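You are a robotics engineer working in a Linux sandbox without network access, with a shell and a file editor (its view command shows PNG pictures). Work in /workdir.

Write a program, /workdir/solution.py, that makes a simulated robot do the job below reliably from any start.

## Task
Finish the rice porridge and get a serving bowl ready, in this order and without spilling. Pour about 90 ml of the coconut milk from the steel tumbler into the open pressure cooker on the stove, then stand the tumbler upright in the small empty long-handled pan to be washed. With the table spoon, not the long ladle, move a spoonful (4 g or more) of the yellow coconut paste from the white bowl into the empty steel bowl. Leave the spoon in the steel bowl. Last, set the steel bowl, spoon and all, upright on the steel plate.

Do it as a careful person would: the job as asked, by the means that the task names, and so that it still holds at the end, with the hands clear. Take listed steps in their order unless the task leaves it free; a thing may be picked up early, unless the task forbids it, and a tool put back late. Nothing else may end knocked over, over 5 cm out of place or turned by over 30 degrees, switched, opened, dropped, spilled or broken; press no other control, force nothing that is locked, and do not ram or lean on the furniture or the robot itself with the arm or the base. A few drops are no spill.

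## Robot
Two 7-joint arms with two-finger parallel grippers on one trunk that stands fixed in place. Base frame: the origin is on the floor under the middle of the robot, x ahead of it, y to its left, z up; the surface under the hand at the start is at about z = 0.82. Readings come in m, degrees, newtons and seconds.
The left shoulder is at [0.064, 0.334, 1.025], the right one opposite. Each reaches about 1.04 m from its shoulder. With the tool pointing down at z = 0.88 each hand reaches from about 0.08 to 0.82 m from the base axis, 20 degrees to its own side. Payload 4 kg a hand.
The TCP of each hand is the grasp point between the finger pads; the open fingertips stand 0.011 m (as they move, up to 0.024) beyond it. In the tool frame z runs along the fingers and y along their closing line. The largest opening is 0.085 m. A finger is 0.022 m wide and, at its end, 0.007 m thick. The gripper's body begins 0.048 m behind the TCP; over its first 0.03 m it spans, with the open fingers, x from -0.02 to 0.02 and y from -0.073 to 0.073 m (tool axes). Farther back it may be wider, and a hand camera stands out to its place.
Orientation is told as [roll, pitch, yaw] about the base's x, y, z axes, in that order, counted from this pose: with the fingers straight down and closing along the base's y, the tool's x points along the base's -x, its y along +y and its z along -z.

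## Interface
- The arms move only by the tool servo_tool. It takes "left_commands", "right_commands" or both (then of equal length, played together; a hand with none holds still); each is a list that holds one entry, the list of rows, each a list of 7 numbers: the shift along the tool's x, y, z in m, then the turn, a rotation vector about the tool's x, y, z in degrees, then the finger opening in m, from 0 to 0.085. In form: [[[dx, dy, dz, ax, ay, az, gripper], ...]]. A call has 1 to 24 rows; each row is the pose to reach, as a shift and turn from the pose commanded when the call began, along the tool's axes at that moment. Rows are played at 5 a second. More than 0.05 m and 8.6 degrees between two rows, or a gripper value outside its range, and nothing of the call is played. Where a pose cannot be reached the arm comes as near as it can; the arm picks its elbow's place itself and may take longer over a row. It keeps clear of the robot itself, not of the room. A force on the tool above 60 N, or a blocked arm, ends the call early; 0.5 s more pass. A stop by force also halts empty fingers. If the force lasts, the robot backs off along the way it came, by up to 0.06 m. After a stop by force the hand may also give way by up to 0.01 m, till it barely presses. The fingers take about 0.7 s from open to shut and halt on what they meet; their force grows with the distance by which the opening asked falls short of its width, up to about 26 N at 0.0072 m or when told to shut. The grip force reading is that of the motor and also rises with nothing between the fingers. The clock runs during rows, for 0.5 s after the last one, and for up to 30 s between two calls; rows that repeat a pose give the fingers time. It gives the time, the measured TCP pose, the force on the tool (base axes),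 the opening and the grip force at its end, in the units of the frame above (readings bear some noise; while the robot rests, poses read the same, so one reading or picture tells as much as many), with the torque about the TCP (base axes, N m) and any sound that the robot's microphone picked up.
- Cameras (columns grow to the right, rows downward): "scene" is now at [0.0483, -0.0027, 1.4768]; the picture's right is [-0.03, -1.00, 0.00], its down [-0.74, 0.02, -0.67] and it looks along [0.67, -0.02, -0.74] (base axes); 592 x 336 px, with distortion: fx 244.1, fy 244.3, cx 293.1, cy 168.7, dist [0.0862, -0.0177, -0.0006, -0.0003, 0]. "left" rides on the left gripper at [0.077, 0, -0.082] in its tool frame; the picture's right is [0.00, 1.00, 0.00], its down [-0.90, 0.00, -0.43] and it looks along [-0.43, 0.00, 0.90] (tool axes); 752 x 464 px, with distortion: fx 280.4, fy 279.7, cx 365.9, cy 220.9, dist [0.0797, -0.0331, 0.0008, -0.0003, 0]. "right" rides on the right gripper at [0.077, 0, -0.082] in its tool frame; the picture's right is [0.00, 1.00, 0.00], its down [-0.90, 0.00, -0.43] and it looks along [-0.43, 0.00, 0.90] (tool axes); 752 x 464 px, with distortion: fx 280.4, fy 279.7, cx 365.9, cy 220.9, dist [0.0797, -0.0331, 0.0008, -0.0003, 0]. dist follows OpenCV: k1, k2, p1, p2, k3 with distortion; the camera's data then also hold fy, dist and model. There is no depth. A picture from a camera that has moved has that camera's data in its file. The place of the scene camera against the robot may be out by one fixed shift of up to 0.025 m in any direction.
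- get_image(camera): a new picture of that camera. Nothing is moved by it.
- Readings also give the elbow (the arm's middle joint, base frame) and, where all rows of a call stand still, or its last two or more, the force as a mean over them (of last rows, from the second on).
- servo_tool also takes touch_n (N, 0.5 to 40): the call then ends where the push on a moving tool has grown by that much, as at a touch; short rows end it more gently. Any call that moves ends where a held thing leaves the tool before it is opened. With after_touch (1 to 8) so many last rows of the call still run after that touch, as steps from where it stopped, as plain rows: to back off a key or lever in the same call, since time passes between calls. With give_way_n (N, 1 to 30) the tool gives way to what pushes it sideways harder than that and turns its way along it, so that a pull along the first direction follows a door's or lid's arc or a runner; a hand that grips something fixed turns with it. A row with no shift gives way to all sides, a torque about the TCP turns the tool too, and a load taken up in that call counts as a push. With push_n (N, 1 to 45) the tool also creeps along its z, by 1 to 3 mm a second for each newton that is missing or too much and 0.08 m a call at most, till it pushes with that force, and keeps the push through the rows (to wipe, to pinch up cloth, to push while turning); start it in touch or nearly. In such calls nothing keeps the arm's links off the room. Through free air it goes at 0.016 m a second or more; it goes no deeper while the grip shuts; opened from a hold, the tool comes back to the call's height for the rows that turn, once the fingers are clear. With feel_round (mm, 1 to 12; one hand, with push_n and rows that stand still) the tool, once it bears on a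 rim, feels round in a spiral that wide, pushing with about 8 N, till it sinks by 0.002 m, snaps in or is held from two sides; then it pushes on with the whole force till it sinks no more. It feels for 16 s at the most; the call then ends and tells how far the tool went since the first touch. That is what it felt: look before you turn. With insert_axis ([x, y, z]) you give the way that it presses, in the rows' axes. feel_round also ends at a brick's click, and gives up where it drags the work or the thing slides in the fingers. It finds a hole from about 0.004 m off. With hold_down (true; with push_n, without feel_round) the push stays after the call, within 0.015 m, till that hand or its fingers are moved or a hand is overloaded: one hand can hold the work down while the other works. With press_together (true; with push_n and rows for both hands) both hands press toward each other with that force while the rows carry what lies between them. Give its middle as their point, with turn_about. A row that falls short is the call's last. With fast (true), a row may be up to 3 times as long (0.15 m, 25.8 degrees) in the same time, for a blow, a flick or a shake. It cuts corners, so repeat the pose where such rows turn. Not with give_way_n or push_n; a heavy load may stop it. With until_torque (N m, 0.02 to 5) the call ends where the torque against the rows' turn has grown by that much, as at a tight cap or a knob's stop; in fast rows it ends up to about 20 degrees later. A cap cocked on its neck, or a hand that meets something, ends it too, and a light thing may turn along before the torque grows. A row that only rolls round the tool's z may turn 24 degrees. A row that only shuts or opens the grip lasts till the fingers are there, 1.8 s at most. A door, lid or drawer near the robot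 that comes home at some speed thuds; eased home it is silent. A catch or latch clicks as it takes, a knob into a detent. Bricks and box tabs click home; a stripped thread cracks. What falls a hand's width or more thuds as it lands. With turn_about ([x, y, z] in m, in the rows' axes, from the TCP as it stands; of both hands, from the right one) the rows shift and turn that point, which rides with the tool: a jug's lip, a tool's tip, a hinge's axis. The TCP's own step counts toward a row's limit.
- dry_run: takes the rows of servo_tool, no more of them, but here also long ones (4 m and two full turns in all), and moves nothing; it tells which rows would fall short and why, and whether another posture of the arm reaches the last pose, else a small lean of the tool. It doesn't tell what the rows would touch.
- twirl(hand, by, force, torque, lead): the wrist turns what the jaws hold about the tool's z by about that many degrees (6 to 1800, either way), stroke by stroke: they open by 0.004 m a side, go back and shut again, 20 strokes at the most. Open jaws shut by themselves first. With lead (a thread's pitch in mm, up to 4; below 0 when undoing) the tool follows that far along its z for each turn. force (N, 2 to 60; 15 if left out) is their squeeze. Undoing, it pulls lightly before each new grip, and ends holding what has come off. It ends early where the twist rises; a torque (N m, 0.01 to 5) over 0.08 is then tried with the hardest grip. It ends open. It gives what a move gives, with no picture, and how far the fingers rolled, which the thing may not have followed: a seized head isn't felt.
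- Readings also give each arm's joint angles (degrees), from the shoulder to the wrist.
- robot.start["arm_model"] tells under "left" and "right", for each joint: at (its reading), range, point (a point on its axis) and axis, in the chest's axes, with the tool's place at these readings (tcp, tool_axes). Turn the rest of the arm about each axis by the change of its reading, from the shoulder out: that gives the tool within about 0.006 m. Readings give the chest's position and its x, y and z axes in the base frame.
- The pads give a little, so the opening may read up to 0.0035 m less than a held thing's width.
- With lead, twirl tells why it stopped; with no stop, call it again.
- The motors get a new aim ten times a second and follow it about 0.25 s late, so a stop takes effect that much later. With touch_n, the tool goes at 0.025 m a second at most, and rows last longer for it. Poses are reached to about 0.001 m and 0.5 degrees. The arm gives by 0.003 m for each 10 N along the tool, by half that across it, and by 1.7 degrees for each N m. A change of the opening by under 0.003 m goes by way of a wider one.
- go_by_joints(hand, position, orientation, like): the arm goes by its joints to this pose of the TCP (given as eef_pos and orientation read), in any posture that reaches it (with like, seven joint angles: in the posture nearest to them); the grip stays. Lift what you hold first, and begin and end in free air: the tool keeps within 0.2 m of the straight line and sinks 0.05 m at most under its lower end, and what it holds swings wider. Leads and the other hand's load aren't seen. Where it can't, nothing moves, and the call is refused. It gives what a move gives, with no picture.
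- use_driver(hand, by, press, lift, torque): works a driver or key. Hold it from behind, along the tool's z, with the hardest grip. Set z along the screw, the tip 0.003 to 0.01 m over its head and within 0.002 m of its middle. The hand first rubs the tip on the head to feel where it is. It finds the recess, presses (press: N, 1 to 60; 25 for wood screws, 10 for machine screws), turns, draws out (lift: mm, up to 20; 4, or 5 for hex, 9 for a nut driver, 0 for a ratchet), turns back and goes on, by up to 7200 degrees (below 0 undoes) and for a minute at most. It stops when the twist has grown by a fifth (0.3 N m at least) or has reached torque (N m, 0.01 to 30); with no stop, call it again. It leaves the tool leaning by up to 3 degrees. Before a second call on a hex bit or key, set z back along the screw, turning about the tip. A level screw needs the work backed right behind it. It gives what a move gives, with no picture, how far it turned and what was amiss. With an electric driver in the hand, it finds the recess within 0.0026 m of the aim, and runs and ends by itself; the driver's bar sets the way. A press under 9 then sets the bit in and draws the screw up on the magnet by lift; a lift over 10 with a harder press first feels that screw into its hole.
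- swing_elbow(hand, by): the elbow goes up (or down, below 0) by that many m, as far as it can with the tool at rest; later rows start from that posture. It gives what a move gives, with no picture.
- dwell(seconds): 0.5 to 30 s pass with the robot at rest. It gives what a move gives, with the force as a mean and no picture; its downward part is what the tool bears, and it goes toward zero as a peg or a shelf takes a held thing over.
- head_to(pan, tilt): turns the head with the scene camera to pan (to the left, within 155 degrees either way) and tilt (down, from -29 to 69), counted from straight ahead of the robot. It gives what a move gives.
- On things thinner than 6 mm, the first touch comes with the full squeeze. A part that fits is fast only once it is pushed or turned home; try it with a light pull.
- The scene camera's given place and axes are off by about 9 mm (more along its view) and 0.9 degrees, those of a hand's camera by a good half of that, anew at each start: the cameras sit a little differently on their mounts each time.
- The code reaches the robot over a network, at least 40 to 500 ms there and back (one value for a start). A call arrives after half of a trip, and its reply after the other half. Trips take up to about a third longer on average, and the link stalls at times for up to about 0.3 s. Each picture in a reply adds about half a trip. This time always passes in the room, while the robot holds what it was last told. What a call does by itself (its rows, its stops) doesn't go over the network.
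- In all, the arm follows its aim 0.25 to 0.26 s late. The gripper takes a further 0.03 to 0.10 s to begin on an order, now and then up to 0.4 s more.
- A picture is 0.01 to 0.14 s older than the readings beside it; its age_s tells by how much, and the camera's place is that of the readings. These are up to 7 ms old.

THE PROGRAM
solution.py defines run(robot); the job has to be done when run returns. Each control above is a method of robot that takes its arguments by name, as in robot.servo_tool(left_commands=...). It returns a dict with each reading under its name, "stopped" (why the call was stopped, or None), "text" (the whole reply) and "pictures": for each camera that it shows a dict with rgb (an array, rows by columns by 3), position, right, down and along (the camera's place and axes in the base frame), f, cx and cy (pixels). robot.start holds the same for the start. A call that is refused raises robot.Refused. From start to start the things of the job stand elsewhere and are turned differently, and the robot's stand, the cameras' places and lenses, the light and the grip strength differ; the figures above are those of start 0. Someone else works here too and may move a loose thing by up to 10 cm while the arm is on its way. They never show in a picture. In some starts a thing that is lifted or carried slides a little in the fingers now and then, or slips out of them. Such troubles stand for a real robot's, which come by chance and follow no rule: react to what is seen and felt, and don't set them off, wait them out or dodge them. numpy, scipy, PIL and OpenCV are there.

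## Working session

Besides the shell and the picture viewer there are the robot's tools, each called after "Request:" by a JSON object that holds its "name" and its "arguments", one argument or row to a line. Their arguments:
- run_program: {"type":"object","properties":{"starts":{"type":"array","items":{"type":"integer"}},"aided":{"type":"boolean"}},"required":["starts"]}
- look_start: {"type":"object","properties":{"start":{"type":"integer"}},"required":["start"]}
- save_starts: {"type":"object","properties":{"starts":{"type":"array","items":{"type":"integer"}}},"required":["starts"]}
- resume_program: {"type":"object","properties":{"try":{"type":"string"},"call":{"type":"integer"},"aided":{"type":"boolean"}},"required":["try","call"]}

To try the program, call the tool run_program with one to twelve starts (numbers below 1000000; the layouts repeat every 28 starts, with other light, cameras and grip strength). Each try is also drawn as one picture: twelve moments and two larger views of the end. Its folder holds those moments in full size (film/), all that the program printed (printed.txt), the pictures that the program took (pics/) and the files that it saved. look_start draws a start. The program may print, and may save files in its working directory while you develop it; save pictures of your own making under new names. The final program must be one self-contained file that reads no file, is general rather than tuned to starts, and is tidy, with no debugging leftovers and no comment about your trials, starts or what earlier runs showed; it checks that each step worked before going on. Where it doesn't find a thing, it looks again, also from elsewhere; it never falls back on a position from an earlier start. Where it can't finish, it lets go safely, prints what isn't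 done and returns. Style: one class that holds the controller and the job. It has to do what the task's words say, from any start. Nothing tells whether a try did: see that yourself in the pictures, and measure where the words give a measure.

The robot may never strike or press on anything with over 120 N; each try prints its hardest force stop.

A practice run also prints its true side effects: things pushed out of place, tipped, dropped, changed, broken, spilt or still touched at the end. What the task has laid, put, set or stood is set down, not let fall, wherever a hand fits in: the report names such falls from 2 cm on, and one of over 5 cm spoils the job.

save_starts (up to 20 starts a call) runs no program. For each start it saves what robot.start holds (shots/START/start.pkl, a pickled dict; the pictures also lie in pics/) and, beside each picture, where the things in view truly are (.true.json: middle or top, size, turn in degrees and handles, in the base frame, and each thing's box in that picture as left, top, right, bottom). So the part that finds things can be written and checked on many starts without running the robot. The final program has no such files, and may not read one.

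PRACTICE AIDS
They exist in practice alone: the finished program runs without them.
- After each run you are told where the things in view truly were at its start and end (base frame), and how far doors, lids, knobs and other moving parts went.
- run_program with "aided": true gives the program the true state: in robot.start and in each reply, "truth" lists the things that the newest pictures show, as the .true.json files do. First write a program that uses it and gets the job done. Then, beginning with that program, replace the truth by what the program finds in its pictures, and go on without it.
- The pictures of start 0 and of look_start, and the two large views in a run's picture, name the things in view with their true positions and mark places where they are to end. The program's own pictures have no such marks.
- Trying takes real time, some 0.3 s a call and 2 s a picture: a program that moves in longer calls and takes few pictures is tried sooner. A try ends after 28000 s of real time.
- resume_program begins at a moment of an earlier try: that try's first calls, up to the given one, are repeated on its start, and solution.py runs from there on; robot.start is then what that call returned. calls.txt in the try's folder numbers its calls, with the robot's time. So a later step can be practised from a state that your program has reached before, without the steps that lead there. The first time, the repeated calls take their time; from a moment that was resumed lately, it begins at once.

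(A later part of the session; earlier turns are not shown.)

```bash
cd /workdir; sed -n 420,720p dev/sol.py
```

```text
        """Goes through the goals, easing in and out. Tells whether a touch (touch_n) ended the move."""
        length, poses_at = along([self.tool(hand), *goals], pace or (0.55 if self.load(hand) else 1))
        calls = int(np.ceil(length / 22))
        count = np.arange(np.ceil(length / calls) + 2) + 1
        ease = np.cumsum(np.minimum(np.minimum(count, count[::-1]), 3))
        for done in range(calls):
            poses = poses_at((done + ease / ease[-1]) / calls)
            stopped = self.call("servo_tool", **self.rows(hand, poses), **touch)["stopped"]
            self.check_grip(hand)
            if stopped and touch and "as much as was asked" in self.readings["text"]:
                return True
            off, skew = map(norm, between(self.tool(hand), poses[-1]))
            if stopped or off > 0.012 or skew > 4:
                raise RuntimeError(f"the {hand} hand did not get there: {stopped or 'out of reach'}")
        return False

    def check_grip(self, hand):
        name = self.load(hand)
        if name and self.readings[hand + "_gripper_width"] < (0.04 if name == "tumbler" else 0.0012):
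            self.places.update({thing: upright(self.tool(hand) @ grip, self.counter) for thing, grip in self.held.items()})
            self.fallen.add(name)
            self.held = {}
            raise RuntimeError(f"the {name} has slipped out of the fingers")

    def fits(self, hand, name):
        return WIDTH[name][0] < self.readings[hand + "_gripper_width"] < WIDTH[name][1]

    def unwind(self, hand):
        """Takes an empty hand from high over the counter to the side, into a posture with room to move."""
        pose = resting(hand)
        angles = Rotation.from_matrix((pose @ turn(Y, 180))[:3, :3]).as_euler("xyz", degrees=True)
        self.call("go_by_joints", hand=hand, position=pose[:3, 3].tolist(), orientation=angles.tolist(), like=EASY_POSTURE)

    # ---- planning

    def obstacles(self, ignore):
        for name, pose in self.places.items():
            middle, foot = pose[:3, 3], pose[2, 3]
            if name in self.held or name == ignore:
                continue
            if name == "spoon":
                tail, tip = place(pose, SPOON_EDGE[[0, -1]])
                yield tail, tip, 0.012, 0, max(tail[2], tip[2]) + 0.005
            elif name == "cooker":
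                yield middle, middle, 0.105, 0, foot + 0.255
                yield middle, place(pose, 0.26 * X), 0.022, foot + 0.2, foot + 0.255
                yield middle - Y, middle + Y, 0.195, 0, foot + 0.11  # the stove, with its knobs
            else:
                yield middle, middle, RIMS[name][0], 0, foot + RIMS[name][1] + 0.002
        if "pan" in self.places:
            yield *place(self.places["pan"], np.outer([0.07, 0.2], X)), 0.017, 0, self.counter + 0.1

    def parts(self, hand):
        """Fingers and load as convex sets of points in the tool's frame."""
        load = [place(grip, part) for name, grip in self.held.items() if HAND[name] == hand for part in BODIES[name]]
        return finger_parts(self.readings[hand + "_gripper_width"]), load

    def nearness(self, hand, path, ignore):
        """Grows as hand and load come near other things along a path: about 1 at 1 cm, and 3 where they touch."""
        length, poses_at = along(path, 0.7)
        points = place(poses_at(np.linspace(0, 1, int(length) + 2)), np.vstack([HAND_BODY, *itertools.chain(*self.parts(hand))]))
        clearance = np.min([capsule_distance(points, *obstacle).min(axis=1) for obstacle in self.obstacles(ignore)], axis=0)
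        tight = np.maximum(0, (0.035 - clearance) / 0.03) ** 4
        return tight.sum() / 10 + tight.max()

    def strain(self, hand, paths):
        """For each path: grows with its length, near the arm's limits and with the elbow low, upright or inward.

        It is infinite where the wrist would flip or the elbow come down to the things.
        """
        arm, chest = self.robot.start["arm_model"][hand], self.readings["chest position"]
        lengths, poses = zip(*((length, poses_at(np.linspace(0, 1, 50))) for length, poses_at in map(along, paths)))
        angles, elbow, short = follow(arm, self.readings[hand + "_joint angles"], inv(shift(chest)) @ np.array(poses))
        low, high = np.transpose(arm["range"])
        room, bend = np.minimum(angles - low, high - angles), angles[..., 5] * np.sign(angles[:, :1, 5])
        tight = np.dstack([(28 - room) / 22, (0.2 - elbow[..., 2]) / 0.15, (30 - bend) / 15])
        tightest = tight.max(axis=1).clip(0)
        awkward = np.clip([(28 - angles[:, -1, 1]) / 40, (0.35 - SIDE[hand] * elbow[:, -1, 1]) / 0.4,
                           *(abs(angles[:, -1, ::2].T) - 90) / 100], 0, 1)
        strains = 0.015 * np.array(lengths) + np.sum(tightest**4, axis=1) + np.sum(awkward**2, axis=0) + (short.max(axis=1) / 0.004) ** 2
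        return np.where((tightest > np.maximum(1.6, tight[:, 0] + 0.1)).any(axis=1), np.inf, strains)

    def reaches(self, hand, path):
        poses = along(path)[1](np.linspace(0, 1, 25)[1:])
        return not self.robot.dry_run(**self.rows(hand, poses)).get(f"{hand} hand would fall short")

    def travel(self, hand, paths, ignore=None, ranked=False):
        """Goes to the start of the path that is best reached and followed, and returns its number.

        Of ranked paths, the earlier ones are preferred.
        """
        start = self.tool(hand)
        near = [self.nearness(hand, [path[0], *path], ignore) + 0.3 * ranked * k for k, path in enumerate(paths)]
        options = [(k, [start, *way]) for k, path in enumerate(paths) if near[k] < 3 for way in ways(start, path[0])]
        strains = self.strain(hand, [[*way, *paths[k]] for k, way in options]) if options else []
        queue = sorted((strain + near[k], False, k, number) for number, (strain, (k, _)) in enumerate(zip(strains, options)))
        refused = []
        while queue and queue[0][0] < np.inf and len(refused) < 20:
            cost, weighed, k, number = heapq.heappop(queue)
            way = options[number][1]
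            if not weighed:
                tight = self.nearness(hand, way, None)
                heapq.heappush(queue, (cost + 2 * tight + tight**3, True, k, number))
            elif refused.count(k) < 3:
                if self.reaches(hand, [*way, *paths[k]]):
                    self.move(hand, *way[1:])
                    return k
                refused.append(k)
        raise RuntimeError(f"there is no free way for the {hand} hand")

    def set_out(self, hand, name, plans, ranked=False):
        """Goes to the start of one of the plans, which are paths in a thing's frame, and returns that plan."""
        paths = [self.carrying(hand, self.places[name] @ plan) for plan in plans]
        return np.array(plans[self.travel(hand, paths, None if name == "cooker" else name, ranked)])

    def approach(self, hand, name, plans, looks=1):
        """Follows a plan through its first poses, looking at each whether the thing is still in its place.

        Returns the tool poses of the whole plan, fitted to what was last seen.
        """
        unmoved = False  # whether a wider look has found it in the place where a close one did not
        for _ in range(3):
            plan = self.set_out(hand, name, plans, ranked=name == "spoon")
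            for k in range(looks):
                if k:
                    self.move(hand, self.carrying(hand, self.places[name] @ plan[k]))
                if not self.spot(name, [self.look(hand)], 0.015) and not unmoved:
                    break
            else:
                return self.carrying(hand, self.places[name] @ plan)
            self.move(hand, shift(0.05 * Z) @ self.tool(hand))
            before = self.places[name]
            self.look_for(hand, name)
            unmoved = norm((self.places[name] - before)[:2, 3]) < 0.006
        raise RuntimeError(f"the {name} is not where it was seen")

    # ---- seeing

    def photo(self, hand):
        self.call("dwell", seconds=0.6)
        return make_view(self.call("get_image", camera=hand)["pictures"][hand], self.mount[hand])

    def look(self, hand):
        """A view of the room. The same picture shows how the gripped thing now sits in the fingers."""
        view = self.photo(hand)
        if self.load(hand):
            self.measure_grip(hand, view)
        return without(view, [place(self.tool(hand), part) for part in itertools.chain(*self.parts(hand))])

    def measure_grip(self, hand, view):
        """Follows how the gripped thing slides in the fingers. If it sits badly, it is put back for a new grasp."""
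        self.check_grip(hand)
        name, tool = self.load(hand), self.tool(hand)
        outline, spans = IN_HAND[name]
        for _ in range(4 * self.fits(hand, name)):
            pose, rating = settle([view], outline, tool @ self.held[name], spans, place(inv(self.held[name]), 0.012 * Z))
            if name == "tumbler":
                pose = self.measure_milk(view, pose)
            slide = inv(tool) @ pose @ inv(self.held[name]) if rating > 0.15 else np.eye(4)
            self.held = {thing: slide @ grip for thing, grip in self.held.items()}
            if norm(slide[:3, 3]) < 0.006:
                break
        offset, rotation = map(norm, between(inv(self.first_grip), inv(self.held[name])))
        if not self.fits(hand, name) or name == "tumbler" and (offset > 0.016 or rotation > 14):
            self.put_back(hand)
            raise RuntimeError(f"the {name} has slid too far in the fingers")

    def measure_milk(self, view, pose):
        """Reads the milk's level by the size of its dark disc. Returns the tumbler's pose, leaning as the disc shows."""
        rim, eye = place(pose, RIMS["tumbler"][1] * Z), view.pose[:3, 3]
        start = shift(place(pose, 0.036 * Z)) @ turn(Z, bearing(pose[:3, 0]))
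        disc, rating = settle([view], circle(0.03), start, [0.016, 0.004, 0.04, 0, 0, 0])
        self.milk = None
        if rating < 0.2:
            return pose
        sight = disc[:3, 3] - eye
        scale = brentq(lambda scale: 0.03 * scale - inner_radius(norm(eye + scale * sight - rim)), 0.5, 1.5)
        axis = pose[:3, :3].T @ (rim - eye - scale * sight)
        self.milk = millilitres(norm(axis))
        top = shift(RIMS["tumbler"][1] * Z)
        return pose @ top @ turn(Y, bearing(axis[[2, 0]])) @ inv(top)

    def spot(self, name, views, reach=None, least=0.36):
        """Finds a thing within reach of where it last was, or else anywhere. Notes its place and tells if it did."""
        if reach:
            middle, reach = self.places[name][:3, 3], np.array([reach, reach])
        else:
            middle, reach = np.array([0.9 if name == "cooker" else 0.5, 0, self.counter]), np.array([0.28, 0.72])
        outline, cell = OUTLINES[name], 0.0025 if name == "spoon" else 0.002
        margin = int(abs(outline[:, :2]).max() / cell) + 3
        half = np.ceil(reach / cell).astype(int)
        size = tuple((2 * (half + margin) + 1).tolist())
        edges = edge_map(views, middle + [*-(half + margin) * cell, outline[:, 2].mean()], cell, size)
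        yaws = np.arange(0, 360, 5) if name == "spoon" else [0]
        parts = [(SPOON_BOWL, 0.7), (SPOON_STEM, 0.3)] if name == "spoon" else [(spaced(outline, 400), 1)]
        scores = np.array([np.prod([match_map(edges, place(turn(Z, yaw), part), cell) ** weight for part, weight in parts], axis=0)
                           for yaw in yaws])[:, margin:-margin, margin:-margin]
        for _ in range(4):
            k, row, col = np.unravel_index(scores.argmax(), scores.shape)
            pose = shift(middle + [*([col, row] - half) * cell, 0]) @ turn(Z, yaws[k])
            self.seen = (name, scores.max(), pose)
            if scores.max() < least:
                break
            if self.could_be(name, pose, views):
                spans = [0.004, 0.004, 0, 0, 0, 5 * (name == "spoon")]
                pose = settle(views, outline, pose, spans)[0]
                self.places[name] = pose if name == "spoon" else pose @ turn(Z, self.facing(name, pose, views))
                return True
            scores[:, max(0, row - 10):row + 11, max(0, col - 10):col + 11] = 0
        return False

    def spot_leaning_spoon(self, bowl, views, least=0.14):
        """Finds the spoon by its handle, where that leans over a bowl's rim. Notes its place and tells if it did."""
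        radius, height = RIMS[bowl]
        on_rim = self.places[bowl] @ turn(np.outer(np.arange(0, 360, 2.5), Z)) @ shift([-radius, 0, height])
        leans = [turn(Z, skew) @ turn(Y, slope) @ shift([0.012, 0, -0.0105]) for skew in range(-36, 37, 3) for slope in (12, 19, 26, 33)]
        poses = (on_rim[:, None] @ np.array(leans)).reshape(-1, 4, 4)
        fits = [settle(views, SPOON, pose, [0.022, 0.003, 0.004, 0, 5, 3], (-0.012, 0, 0.012))
                for pose in poses[np.argsort(-rate_handle(views, poses, SPOON_HANDLE, 2.5))[:3]]]
        pose = max(fits, key=lambda fit: fit[1])[0]
        rating = rate_handle(views, pose[None], SPOON_HANDLE)[0]
        self.seen = ("laid", rating, pose)
        if rating > least:
            self.places["spoon"] = pose
        return rating > least

    def found(self, name, views, reach=None):
        """Like spot, but minds that the spoon may lean in a bowl."""
        if not self.spot(name, views, reach):
            return name == "spoon" and any(self.spot_leaning_spoon(bowl, views, 0.3) for bowl in ("white bowl", "steel bowl"))
        if name == "steel bowl" and self.spoon_laid:
            self.spot_leaning_spoon(name, views)
        return True

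    def could_be(self, name, pose, views):
        """The bowls and the pan have much the same rim. Only the white bowl is full of yellow."""
        alike = ("white bowl", "steel bowl", "pan")
        if name not in alike:
            return True
        taken = any(norm((self.places[other] - pose)[:2, 3]) < 0.04 for other in alike if other != name and other in self.places)
        return not taken and (yellow_share(views, place(pose, OUTLINES[name])) > 0.25) == (name == "white bowl")

    def facing(self, name, pose, views):
        """The bearing of a round thing: that of its handle if several views show one, or else as it was."""
        if name not in HANDLES or len(views) == 1:
            return bearing(self.places.get(name, pose)[:3, 0])
        yaws = np.arange(90, 270) if name == "cooker" else np.arange(360)  # the cooker's matters only on the near side
        return yaws[rate_handle(views, pose @ turn(np.outer(yaws, Z)), HANDLES[name]).argmax()]

    def scan(self, hand):
        """Views of the whole counter, from an empty hand that starts and ends parked."""
        views, side = [], SIDE[hand]
        for x, y, z, heading, pitch in SCAN:
            self.move(hand, aim([x, y * side, z], heading * side, pitch))
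            views.append(self.look(hand))
        self.unwind(hand)
        return views

    def look_for(self, hand, name):
        """Looks for a thing from two sides, then from farther off, then everywhere. Returns the views that show it."""
        load = self.load(hand)
        level = self.carrying(hand, np.eye(4)) if load else aim([0, 0, 0], 0, 30)
        eye = level @ inv(self.tool(hand)) @ self.photo(hand).pose
        aside = 0.65 if load == "tumbler" else 0.3  # the tumbler hides the middle of the picture
        sights = [eye[:3, :3] @ [side * aside, -0.3, 1] for side in (-1, 1)]
        views = []
        for height, reach in ((0.3, 0.13), (0.4, 0.25)):
            stands = [shift(sight * height / sight[2] - eye[:3, 3]) @ (np.eye(4) if load else level) for sight in sights]
            plan = self.set_out(hand, name, [turn(Z, heading) @ stands for heading in HEADINGS])
            views.append(self.look(hand))
            self.move(hand, self.carrying(hand, self.places[name] @ plan[1]))
            views.append(self.look(hand))
            if self.found(name, views, reach):
                return views
        if not load:
            self.park(hand)
            views += self.scan(hand)
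            if self.found(name, views):
                return views
        raise RuntimeError(f"the {name} is not to be seen")

    def calibrate(self, views):
        """Fits the cameras' mounts and the counter's height, so that all views agree on the counter's grain."""
        def gaps(fix):
            for hand, part in zip(SIDE, (fix[:6], fix[6:12])):
                self.mount[hand] = shift(0.005 * part[:3]) @ turn(part[3:], 0.5)
                for view in views[hand]:
                    view.pose = view.given @ self.mount[hand]
            self.counter = 0.82 + 0.003 * fix[12]
            return np.concatenate([(on_level(a, spots_a, self.counter) - on_level(b, spots_b, self.counter))[:, :2].ravel()
                                   for a, b, spots_a, spots_b in pairs] + [0.0003 * fix])

        fix = np.zeros(13)
        for scales in ((0.003, 0.001), (0.0005,)):
            pairs = grain_matches(views["left"] + views["right"], self.counter)
            for scale in scales:
                fix = least_squares(gaps, fix, loss="cauchy", f_scale=scale).x
            agreeing = np.sum(abs(gaps(fix)) < 0.0007)
        if agreeing < 200:
            raise RuntimeError("the views of the counter do not agree")
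```

```bash
cd /workdir; sed -n 720,1000p dev/sol.py; cat dev/log.py
```

```text
    def paste_in_bowl(self, view):
        """The grams of paste in the steel bowl, by the footprint of its dome."""
        cell, half = 0.0005, 90
        corner = place(self.places["steel bowl"], np.array([-half * cell, -half * cell, 0.01]))
        yellow = from_above(view, view.yellow * view.free, corner, cell, (2 * half, 2 * half)) > 0.18
        yellow = cv2.morphologyEx(yellow.astype(np.uint8), cv2.MORPH_OPEN, cv2.getStructuringElement(cv2.MORPH_ELLIPSE, (15, 15)))
        heaps = cv2.findContours(yellow, cv2.RETR_EXTERNAL, cv2.CHAIN_APPROX_SIMPLE)[0]
        radius = cell * np.sqrt(max((cv2.contourArea(heap) for heap in heaps), default=0) / np.pi)
        return 1.4e6 * radius**3

    # ---- picking up and setting down

    def spoon_leans(self):
        return self.places["spoon"][2, 3] > self.counter + 0.015

    def grasps(self, name):
        """Plans to pick a thing up: two poses to look from, the grasp, and the lift."""
        if name == "spoon":
            grasp, lift = ([-0.046, 0, 0.021], 0.08) if self.spoon_leans() else ([-0.041, 0, 0.026], 0.04)
            return [[aim(grasp + height * Z, 0, pitch) for height in (0.15, 0.05, 0, lift)] for pitch in (36, 28, 20, 12, 4)]
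        if name == "tumbler":  # it may stand under the tip of the cooker's handle, so it is lifted aslant
            grasps, lift = [aim([-0.003, 0, 0.063], 0, 53)], shift([-0.025, 0, 0.04])
        else:
            grasps, lift = [shift([0, 0.0635 * side, 0.051]) @ turn(X, -17 * side) @ aim([-0.0002 * pitch, 0, 0], 0, pitch)
                            for side in (1, -1) for pitch in (10, 30)], shift(0.04 * Z)
        return [turn(Z, heading) @ [grasp @ shift(-0.15 * Z), grasp @ shift(-0.07 * Z), grasp, lift @ grasp]
                for grasp in grasps for heading in HEADINGS]

    def pick_up(self, name):
        hand = HAND[name]
        if name in self.held:
            return
        self.fingers(hand, OPENING[name])
        if name in self.fallen or name == "spoon" and self.spoon_leans():
            self.places[name] = upright(self.places[name], self.counter)
            self.look_for(hand, name)
        leaning = name == "spoon" and self.spoon_leans()
        _, near, grasp, lifted = self.approach(hand, name, self.grasps(name), looks=0 if leaning else 2)
        if leaning:
            self.move(hand, near)
        if name == "spoon" and not leaning:
            self.straddle_spoon(hand, grasp)
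        elif self.move(hand, grasp, pace=0.15, touch_n=3):
            raise RuntimeError(f"the fingers met something on their way to the {name}")
        self.fingers(hand, 0.0)
        if not self.fits(hand, name):
            self.fallen.add(name)
            raise RuntimeError(f"the fingers have missed the {name}")
        self.fallen.discard(name)
        tool = self.tool(hand)
        grip = inv(tool) @ self.places[name]
        riders = {"spoon": inv(tool) @ self.places["spoon"]} if name == "steel bowl" else {}
        self.first_grip = grip @ turn(Z, bearing(grip[1, :3]) + 90)
        self.held, self.places[name] = {name: self.first_grip, **riders}, tool @ self.first_grip
        self.move(hand, lifted, pace=0.25)
        self.measure_grip(hand, self.photo(hand))

    def straddle_spoon(self, hand, grasp):
        """Brings the fingertips down to the counter on both sides of the handle."""
        if "spoon" in self.fallen:  # it may have come to rest askew, so the shut fingers first press it level
            self.fingers(hand, 0.0)
            self.move(hand, shift(0.02 * Z) @ grasp, pace=0.4)
            self.touch_down(hand, shift(0.006 * Z) @ grasp, 3, "the spoon")
            self.move(hand, shift(0.02 * Z) @ grasp)
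            self.fingers(hand, OPENING["spoon"])
        self.move(hand, shift(0.012 * Z) @ grasp, pace=0.4)
        self.touch_down(hand, grasp, 2, "the counter")
        self.move(hand, shift(0.001 * Z) @ self.tool(hand))

    def touch_down(self, hand, goal, newtons, what):
        """Lowers the tool until it bears, which has to be at about the height of the goal."""
        touched = self.move(hand, shift(-0.012 * Z) @ goal, pace=0.08, touch_n=newtons)
        if not touched or self.tool(hand)[2, 3] > goal[2, 3] + 0.012:
            raise RuntimeError(f"{what} was not felt where it should be")

    def release(self, hand):
        """Opens the fingers just enough and draws them back along their own line."""
        name, tool = self.load(hand), self.tool(hand)
        self.places.update({thing: tool @ grip for thing, grip in self.held.items()})
        self.held = {}
        self.fingers(hand, min(OPENING[name], self.readings[hand + "_gripper_width"] + 0.014))
        self.move(hand, tool @ shift(-0.09 * Z), pace=0.3)

    def put_back(self, hand):
        """Sets the gripped thing down where it was picked up."""
        name = self.load(hand)
        lowering = shift(np.array([0.04 * Z, 0 * Z, -0.09 * self.held[name][2, :3]]))
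        plan = self.set_out(hand, name, [turn(Z, heading) @ lowering for heading in ([0] if name == "spoon" else HEADINGS)])
        self.move(hand, shift(-0.015 * Z) @ self.carrying(hand, self.places[name] @ plan[1]), pace=0.1, touch_n=2)
        self.release(hand)

    def stand_on(self, name, base, floor, leeway):
        """Stands a thing on the middle of another one, whose floor is so high. Returns views that show it there."""
        hand = HAND[name]
        if name in self.held or norm((self.places[name] - self.places[base])[:2, 3]) > leeway:
            self.pick_up(name)
            over = RIMS[base][1] + 0.03
            asides = [[-0.07, 0.13, 0], [-0.07, -0.13, 0]] if name == "tumbler" else [[-0.05, 0, 0.04]]
            retreat = floor * Z - 0.17 * self.held[name][2, :3]
            plans = [turn(Z, heading) @ shift(np.array([np.add(aside, [0, 0, over + 0.02]), over * Z, floor * Z, retreat]))
                     for aside in asides for heading in HEADINGS]
            _, above, down, _ = self.approach(hand, base, plans)
            self.move(hand, above)
            if self.move(hand, shift(0.02 * Z) @ down, pace=0.15, touch_n=3):
                raise RuntimeError(f"the {name} met something over the {base}")
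            self.touch_down(hand, down, 2.5, f"the {base}")
            self.release(hand)
            self.places[name] = upright(self.places[name], self.counter + floor)
            views = [self.look(hand)]
            self.move(hand, self.tool(hand) @ shift(-0.08 * Z))
            views.append(self.look(hand))
        else:
            views = self.look_for(hand, base)
        for thing in (name, base):
            if not self.spot(thing, views, 0.015, least=0.2):  # steel on steel shows faint edges
                views = self.look_for(hand, thing)
        if norm((self.places[name] - self.places[base])[:2, 3]) > leeway:
            raise RuntimeError(f"the {name} does not stand on the {base}")
        return views

    def park(self, hand):
        if norm((self.tool(hand) - resting(hand))[:3, 3]) > 0.02:
            self.travel(hand, [[aim([0.5, 0.42 * SIDE[hand], 1.12], heading, 20)] for heading in HEADINGS[::3]])
            self.unwind(hand)

    # ---- the steps

    def survey(self):
        self.places = {}
        for hand in SIDE:
            self.unwind(hand)
        views = {hand: self.scan(hand) for hand in SIDE}
        self.calibrate(views)
        missing = [name for name in OUTLINES if not self.spot(name, views["left"] + views["right"])]
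        if missing:
            raise RuntimeError("not found: " + ", ".join(missing))

    def pours(self, onset, tilt):
        """Plans that tip the tumbler sideways, where the pads bear its weight.

        The lip comes forward and down as the tumbler tips, and is over the cooker before the milk reaches it.
        """
        toward = place(turn(Z, 78), X)
        lip = RIMS["tumbler"][0] * toward + RIMS["tumbler"][1] * Z
        near = inv(self.places["cooker"])[:3, :3] @ [-0.93, -0.36, 0]
        angles = np.r_[np.linspace(0, onset - 4, 4), np.linspace(onset + 4, tilt, 4)]
        lips = [(0.05 + 0.0018 * max(0, onset + 4 - angle)) * near + (0.315 + 0.001 * max(0, 55 - angle)) * Z for angle in angles]
        tipped = turn(np.outer(angles, np.cross(Z, toward))) @ shift(-lip)
        return [shift(np.array(lips)) @ turn(Z, heading) @ tipped for heading in HEADINGS]

    def pour_milk(self):
        hand = HAND["tumbler"]
        self.pick_up("tumbler")
        for further in (0, 2, 4, 6):
            self.measure_grip(hand, self.photo(hand))
            if self.milk is None:
                raise RuntimeError("the milk's level is not to be seen")
            keep = self.milk_to_keep or self.milk - MILK_ML
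            if self.milk < keep + 15:
                print(f"Poured {MILK_ML + keep - self.milk:.0f} ml of coconut milk.")
                return
            path = self.approach(hand, "cooker", self.pours(tilt_holding(self.milk), tilt_holding(keep) + LIP_LAG + further))
            self.move(hand, *path[1:4])
            self.milk_to_keep = keep
            self.move(hand, *path[4:], pace=0.18)
            self.call("dwell", seconds=5)
            self.move(hand, *path[-2:3:-1])
            self.move(hand, *path[3::-1])
        raise RuntimeError("too little milk has run out")

    def stand_tumbler(self):
        self.stand_on("tumbler", "pan", 0.005, 0.035)
        self.park(HAND["tumbler"])

    def move_paste(self):
        hand = HAND["spoon"]
        self.pick_up("spoon")
        scoop = [spoon_at(*tip) for tip in (
            (0.055, 0.11, 0), (-0.02, 0.09, 30), (-0.02, 0.036, 48), (-0.015, 0.011, 46), (0.005, 0.01, 37),
            (0.028, 0.012, 29), (0.04, 0.021, 23), (0.047, 0.033, 16), (0.04, 0.075, 0), (0.04, 0.09, 0))]
        empty = [spoon_at(*tip) for tip in (
            (0.055, 0.1, 0), (0.03, 0.085, 0), (0.015, 0.055, 20), (0, 0.03, 40), (-0.008, 0.03, 60), (-0.015, 0.03, 78))]
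        for deeper, enough in ((0, 1.5), (0.002, 1.3), (0.004, 1.15)):
            path = self.approach(hand, "white bowl", [shift(-deeper * Z) @ turn(Z, heading) @ scoop for heading in HEADINGS])
            self.move(hand, *path[1:3], pace=0.7)
            self.move(hand, *path[3:], pace=0.3)
            self.call("dwell", seconds=4)
            plans = [turn(Z, heading) @ [*empty, shift([-0.015, side * 0.035, 0]) @ empty[0]] for side in (1, -1) for heading in HEADINGS]
            path = self.approach(hand, "steel bowl", plans)
            self.move(hand, *path[1:-1])
            self.call("dwell", seconds=3)
            self.move(hand, *path[-3:0:-1], path[-1], pace=0.8)
            grams = self.paste_in_bowl(self.look(hand))
            if grams > enough * PASTE_G:
                print(f"Moved about {grams:.0f} g of coconut paste.")
                return
        raise RuntimeError("too little paste has come into the steel bowl")

    def lay_spoon(self, bowl):
        """Leans the spoon against a bowl's rim, with its tip on the floor."""
        hand = HAND["spoon"]
        lay = [spoon_at(0.055, 0.1, 0), spoon_at(0.032, 0.06, 24), spoon_at(0.032, 0.022, 25), spoon_at(0.032, 0.008, 25)]
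        path = self.approach(hand, bowl, [turn(Z, heading) @ lay for heading in HEADINGS])
        self.move(hand, *path[1:3])
        self.move(hand, path[3], pace=0.06, touch_n=1.5)
        self.release(hand)

    def leave_spoon(self):
        hand, views = HAND["spoon"], []
        if "spoon" in self.held:
            self.lay_spoon("steel bowl")
            views.append(self.look(hand))
            self.move(hand, shift(0.06 * Z) @ self.tool(hand))
            views.append(self.look(hand))
        self.check_spoon(views)

    def check_spoon(self, views):
        """Makes sure that the spoon is in the steel bowl. If it is not, it is picked up for another try."""
        self.spoon_laid = False
        if not (views and self.spot_leaning_spoon("steel bowl", views)):
            if not self.spot_leaning_spoon("steel bowl", self.look_for(HAND["spoon"], "steel bowl")):
                self.fallen.add("spoon")
                self.pick_up("spoon")
                raise RuntimeError("the spoon was not in the steel bowl")
        self.spoon_laid = True

    def serve_bowl(self):
        if not self.spoon_laid:
            self.leave_spoon()
        self.check_spoon(self.stand_on("steel bowl", "plate", 0.002, 0.03))
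        self.park(HAND["steel bowl"])

    def back_off(self):
        """After trouble, opens empty fingers and lifts whichever hand is low."""
        for hand in SIDE:
            if not self.load(hand) and self.opening[hand] == 0:
                self.fingers(hand, min(0.085, self.readings[hand + "_gripper_width"] + 0.025))
            if self.tool(hand)[2, 3] < self.counter + 0.13:
                self.move(hand, shift(0.05 * Z) @ self.tool(hand), pace=0.4)

    def let_go(self):
        """Sets down what is held, the spoon in the paste's own bowl, and takes the hands clear."""
        if self.load(HAND["spoon"]) == "spoon":
            self.attempt(lambda: self.lay_spoon("white bowl"))
        for hand in SIDE:
            if self.load(hand):
                self.put_back(hand)
            if self.places:
                self.park(hand)

    def attempt(self, action):
        try:
            action()
        except (RuntimeError, self.robot.Refused) as trouble:
            print(f"Trouble: {trouble}.")
            return False
        return True

    def work(self):
        steps = [("find the things", self.survey),
                 ("pour the coconut milk into the cooker", self.pour_milk),
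                 ("stand the tumbler in the pan", self.stand_tumbler),
                 ("move a spoonful of paste into the steel bowl", self.move_paste),
                 ("leave the spoon in the steel bowl", self.leave_spoon),
                 ("set the steel bowl on the plate", self.serve_bowl)]
        for number, (_, step) in enumerate(steps):
            for start_afresh in (False, True) * 3:
                if self.attempt(step):
                    break
                self.attempt(self.back_off)
                if start_afresh:
                    self.attempt(self.let_go)
            else:
                print("Not done: " + "; ".join(name for name, _ in steps[number:]) + ".")
                return
        print("The job is done.")


def run(robot):
    Cook(robot).work()


# ---- development only
import pickle, traceback
np.set_printoptions(precision=3,suppress=True,linewidth=200)
_LOG=open('log.txt','w'); _P=[]; WEIGH=0
def _log(*a): print(*a,file=_LOG,flush=True)
def _truth(c,L):
    for t in L or []:
        if 'centre' not in t or 'yaw' not in t: continue
        p=np.array(t['centre']); n=t['name']
        k={'tumbl':'tumbler','press':'cooker','milk ':'pan','white':'white bowl'}.get(n[:5],n).replace('steel plate','plate')
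        if k=='pan': p=p-place(turn(Z,t['yaw']),np.array([0.0752,-0.0038,0]))
        if k=='cooker':
            if 'cooker' in c.T: continue
            p=p+[0.058,-0.009,0]
        c.T[k]=(p,t['yaw'],t['tilt'])
class Dev(Cook):
    T={}; milk=None
    def call(s,control,**a):
        r=super().call(control,**a); s.n=getattr(s,'n',0)+1
        if control=='get_image':
            _truth(s,r.get('truth')); h=a['camera']; pic=dict(r['pictures'][h]); pic['rgb']=cv2.imencode('.png',pic['rgb'])[1]
            _P.append(dict(hand=h,pic=pic,T=dict(s.T),tool=s.tool(h),width=s.readings[h+'_gripper_width'],mount=s.mount[h],held=dict(s.held),places=dict(s.places),counter=s.counter,time=s.readings['time'],where=[f.name for f in traceback.extract_stack()][-8:-1]))
            _log('%.0f'%s.readings['time'],'pic',len(_P)-1,h,'call',s.n)
        elif r.get('stopped'): _log('%.0f'%s.readings['time'],'stop',r['stopped'][:70],[s.readings[h+k] for h in SIDE if h+'_commands' in a for k in('_eef_pos','_force','_gripper_width')])
        if 'sound' in r.get('text','') : _log('   SOUND',[l for l in r['text'].split('\n') if 'sound' in l])
        return r
    def reaches(s,hand,path):
        s.n+=1; real=s.robot
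        class R:
            def dry_run(_,**a): s.dry=real.dry_run(**a); return s.dry
        s.robot=R()
        try: ok=super().reaches(hand,path)
        finally: s.robot=real
        if not ok: _log('   dry_run says no: heading %.0f'%bearing(place(turn(Z,90),path[-1][:3,1])),s.readings[hand+'_joint angles'],s.dry['text'].replace('\n',' | ')[:600])
        return ok
    def spot_leaning_spoon(s,bowl,views,least=0.14):
        ok=super().spot_leaning_spoon(bowl,views,least); t=s.T.get('spoon'); P=s.seen[2]
        _log('   laid',bowl,len(views),ok,'%.2f'%s.seen[1],'yaw %.0f'%bearing(P[:3,0]),'' if t is None else 'true %d %d err %s'%(*t[1:],(place(P,0.009*Z)-t[0])*1000)); return ok
    def could_be(s,*a):
        s.seen0=s.seen; return super().could_be(*a)
    def spot(s,name,views,reach=None,least=0.36):
        ok=super().spot(name,views,reach,least); P=s.places[name] if ok else s.seen[2]; t=s.T.get(name)
        _log('   spot',name,len(views),reach,ok,'%.2f'%s.seen[1],P[:2,3],'%.0f'%bearing(P[:3,0]),'' if t is None else 'err %s yaw %.0f'%((P[:2,3]-t[0][:2])*1000,t[1]))
        return ok
    def measure_grip(s,hand,view):
        n=s.load(hand); g=s.held[n]; super().measure_grip(hand,view); d=between(g,s.held[n]); P=s.tool(hand)@s.held[n]; t=s.T.get(n)
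        _log('   grip',n,d[0]*1000,d[1],'w %.4f'%s.readings[hand+'_gripper_width'],'milk %s'%(s.milk and round(s.milk,1)) if n=='tumbler' else '','' if t is None else 'err %s tilt %d/%.0f'%((place(P,Z*{'tumbler':0.046,'spoon':0.009,'steel bowl':0.025}[n])-t[0])*1000,t[2],np.degrees(np.arccos(min(1,P[2,2])))))
        if WEIGH and n=='tumbler' and traceback.extract_stack()[-2].name in('pick_up','pour_milk'):
            _log('   weigh %.3f'%np.mean([s.call('dwell',seconds=30)[hand+'_mean force'][2] for _ in range(WEIGH)]))
    def travel(s,hand,paths,ignore=None,ranked=False):
        st=s.tool(hand); mv=s.move; W=[]; t0=s.readings['time']
        s.move=lambda h,*g,**k:(W.extend(g),_log('%.0f'%s.readings['time'],'go way near %.1f'%s.nearness(hand,[st,*g],None)),mv(h,*g,**k))
        try: k=super().travel(hand,paths,ignore,ranked)
        finally: del s.move
        p=paths[k]
        _log('%.0f'%s.readings['time'],'at',ignore,'heading %.0f pitch %.0f'%(bearing(place(turn(Z,90),p[0][:3,1])),np.degrees(np.arccos(-p[0][2,2]))),'near %.1f'%s.nearness(hand,[p[0],*p],ignore),s.readings[hand+'_joint angles'])
        return k
    def paste_in_bowl(s,v):
        g=super().paste_in_bowl(v); _log('   paste %.1f'%g); return g
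    def calibrate(s,v):
        super().calibrate(v); _log('   counter %.4f'%s.counter)
    def attempt(s,action):
        def f():
            try: action()
            except Exception as e: _log('%.0f'%s.readings['time'],'TROUBLE',e,'call',s.n,[(s.readings[h+'_gripper_width'],s.readings[h+'_joint angles']) for h in SIDE]); raise
        _log('%.0f'%s.readings['time'],'==',action.__name__,'call',getattr(s,'n',0)); return super().attempt(f)
def run(robot):
    c=Dev(robot)
    try: c.work()
    finally: pickle.dump(_P,open('pics.pkl','wb'))
```

```bash
cd /workdir; cat dev/br.py; python3 dev/br.py 022 'TROUBLE|SOUND|dry_run|False' | head -100; diff dev/sol.py dev/sol_v5.py && echo same; head -c 300 solution.py; wc -l solution.py
```

```text
"""brief of logs: python3 dev/br.py 011 [patterns]"""
import sys,glob,re
for f in sorted(glob.glob('/workdir/runs/%s*/log.txt'%sys.argv[1]),key=lambda f:(f.split('_start')[0],int(re.findall(r'start(\d+)',f)[0]))):
    print('#',f.split('/')[-2]); pat=sys.argv[2] if len(sys.argv)>2 else 'TROUBLE|False|dry_run|SOUND'
    for l in open(f):
        if re.search(pat,l): print('  ',re.sub(' +',' ',l.strip())[:170])
# 022_start16
   laid steel bowl 2 False 0.07 yaw -85 true -80 27 err [ 4.49 2.098 -4.369]
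# 022_start57
# 022_start58
# 022_start59
# 022_start60
   laid steel bowl 2 False 0.00 yaw -46 true -58 26 err [-3.815 11.871 -2.303]
# 022_start61
# 022_start64
# 022_start66
same
"""Pours coconut milk into the cooker, then gets a serving bowl with coconut paste ready.

Lengths are in metres, angles in degrees. A pose is a 4 x 4 matrix. The pose of a thing has its
origin under the thing's middle, on the level that it stands on, and its z pointing up.
"""
import heapq
import i1072 solution.py
```

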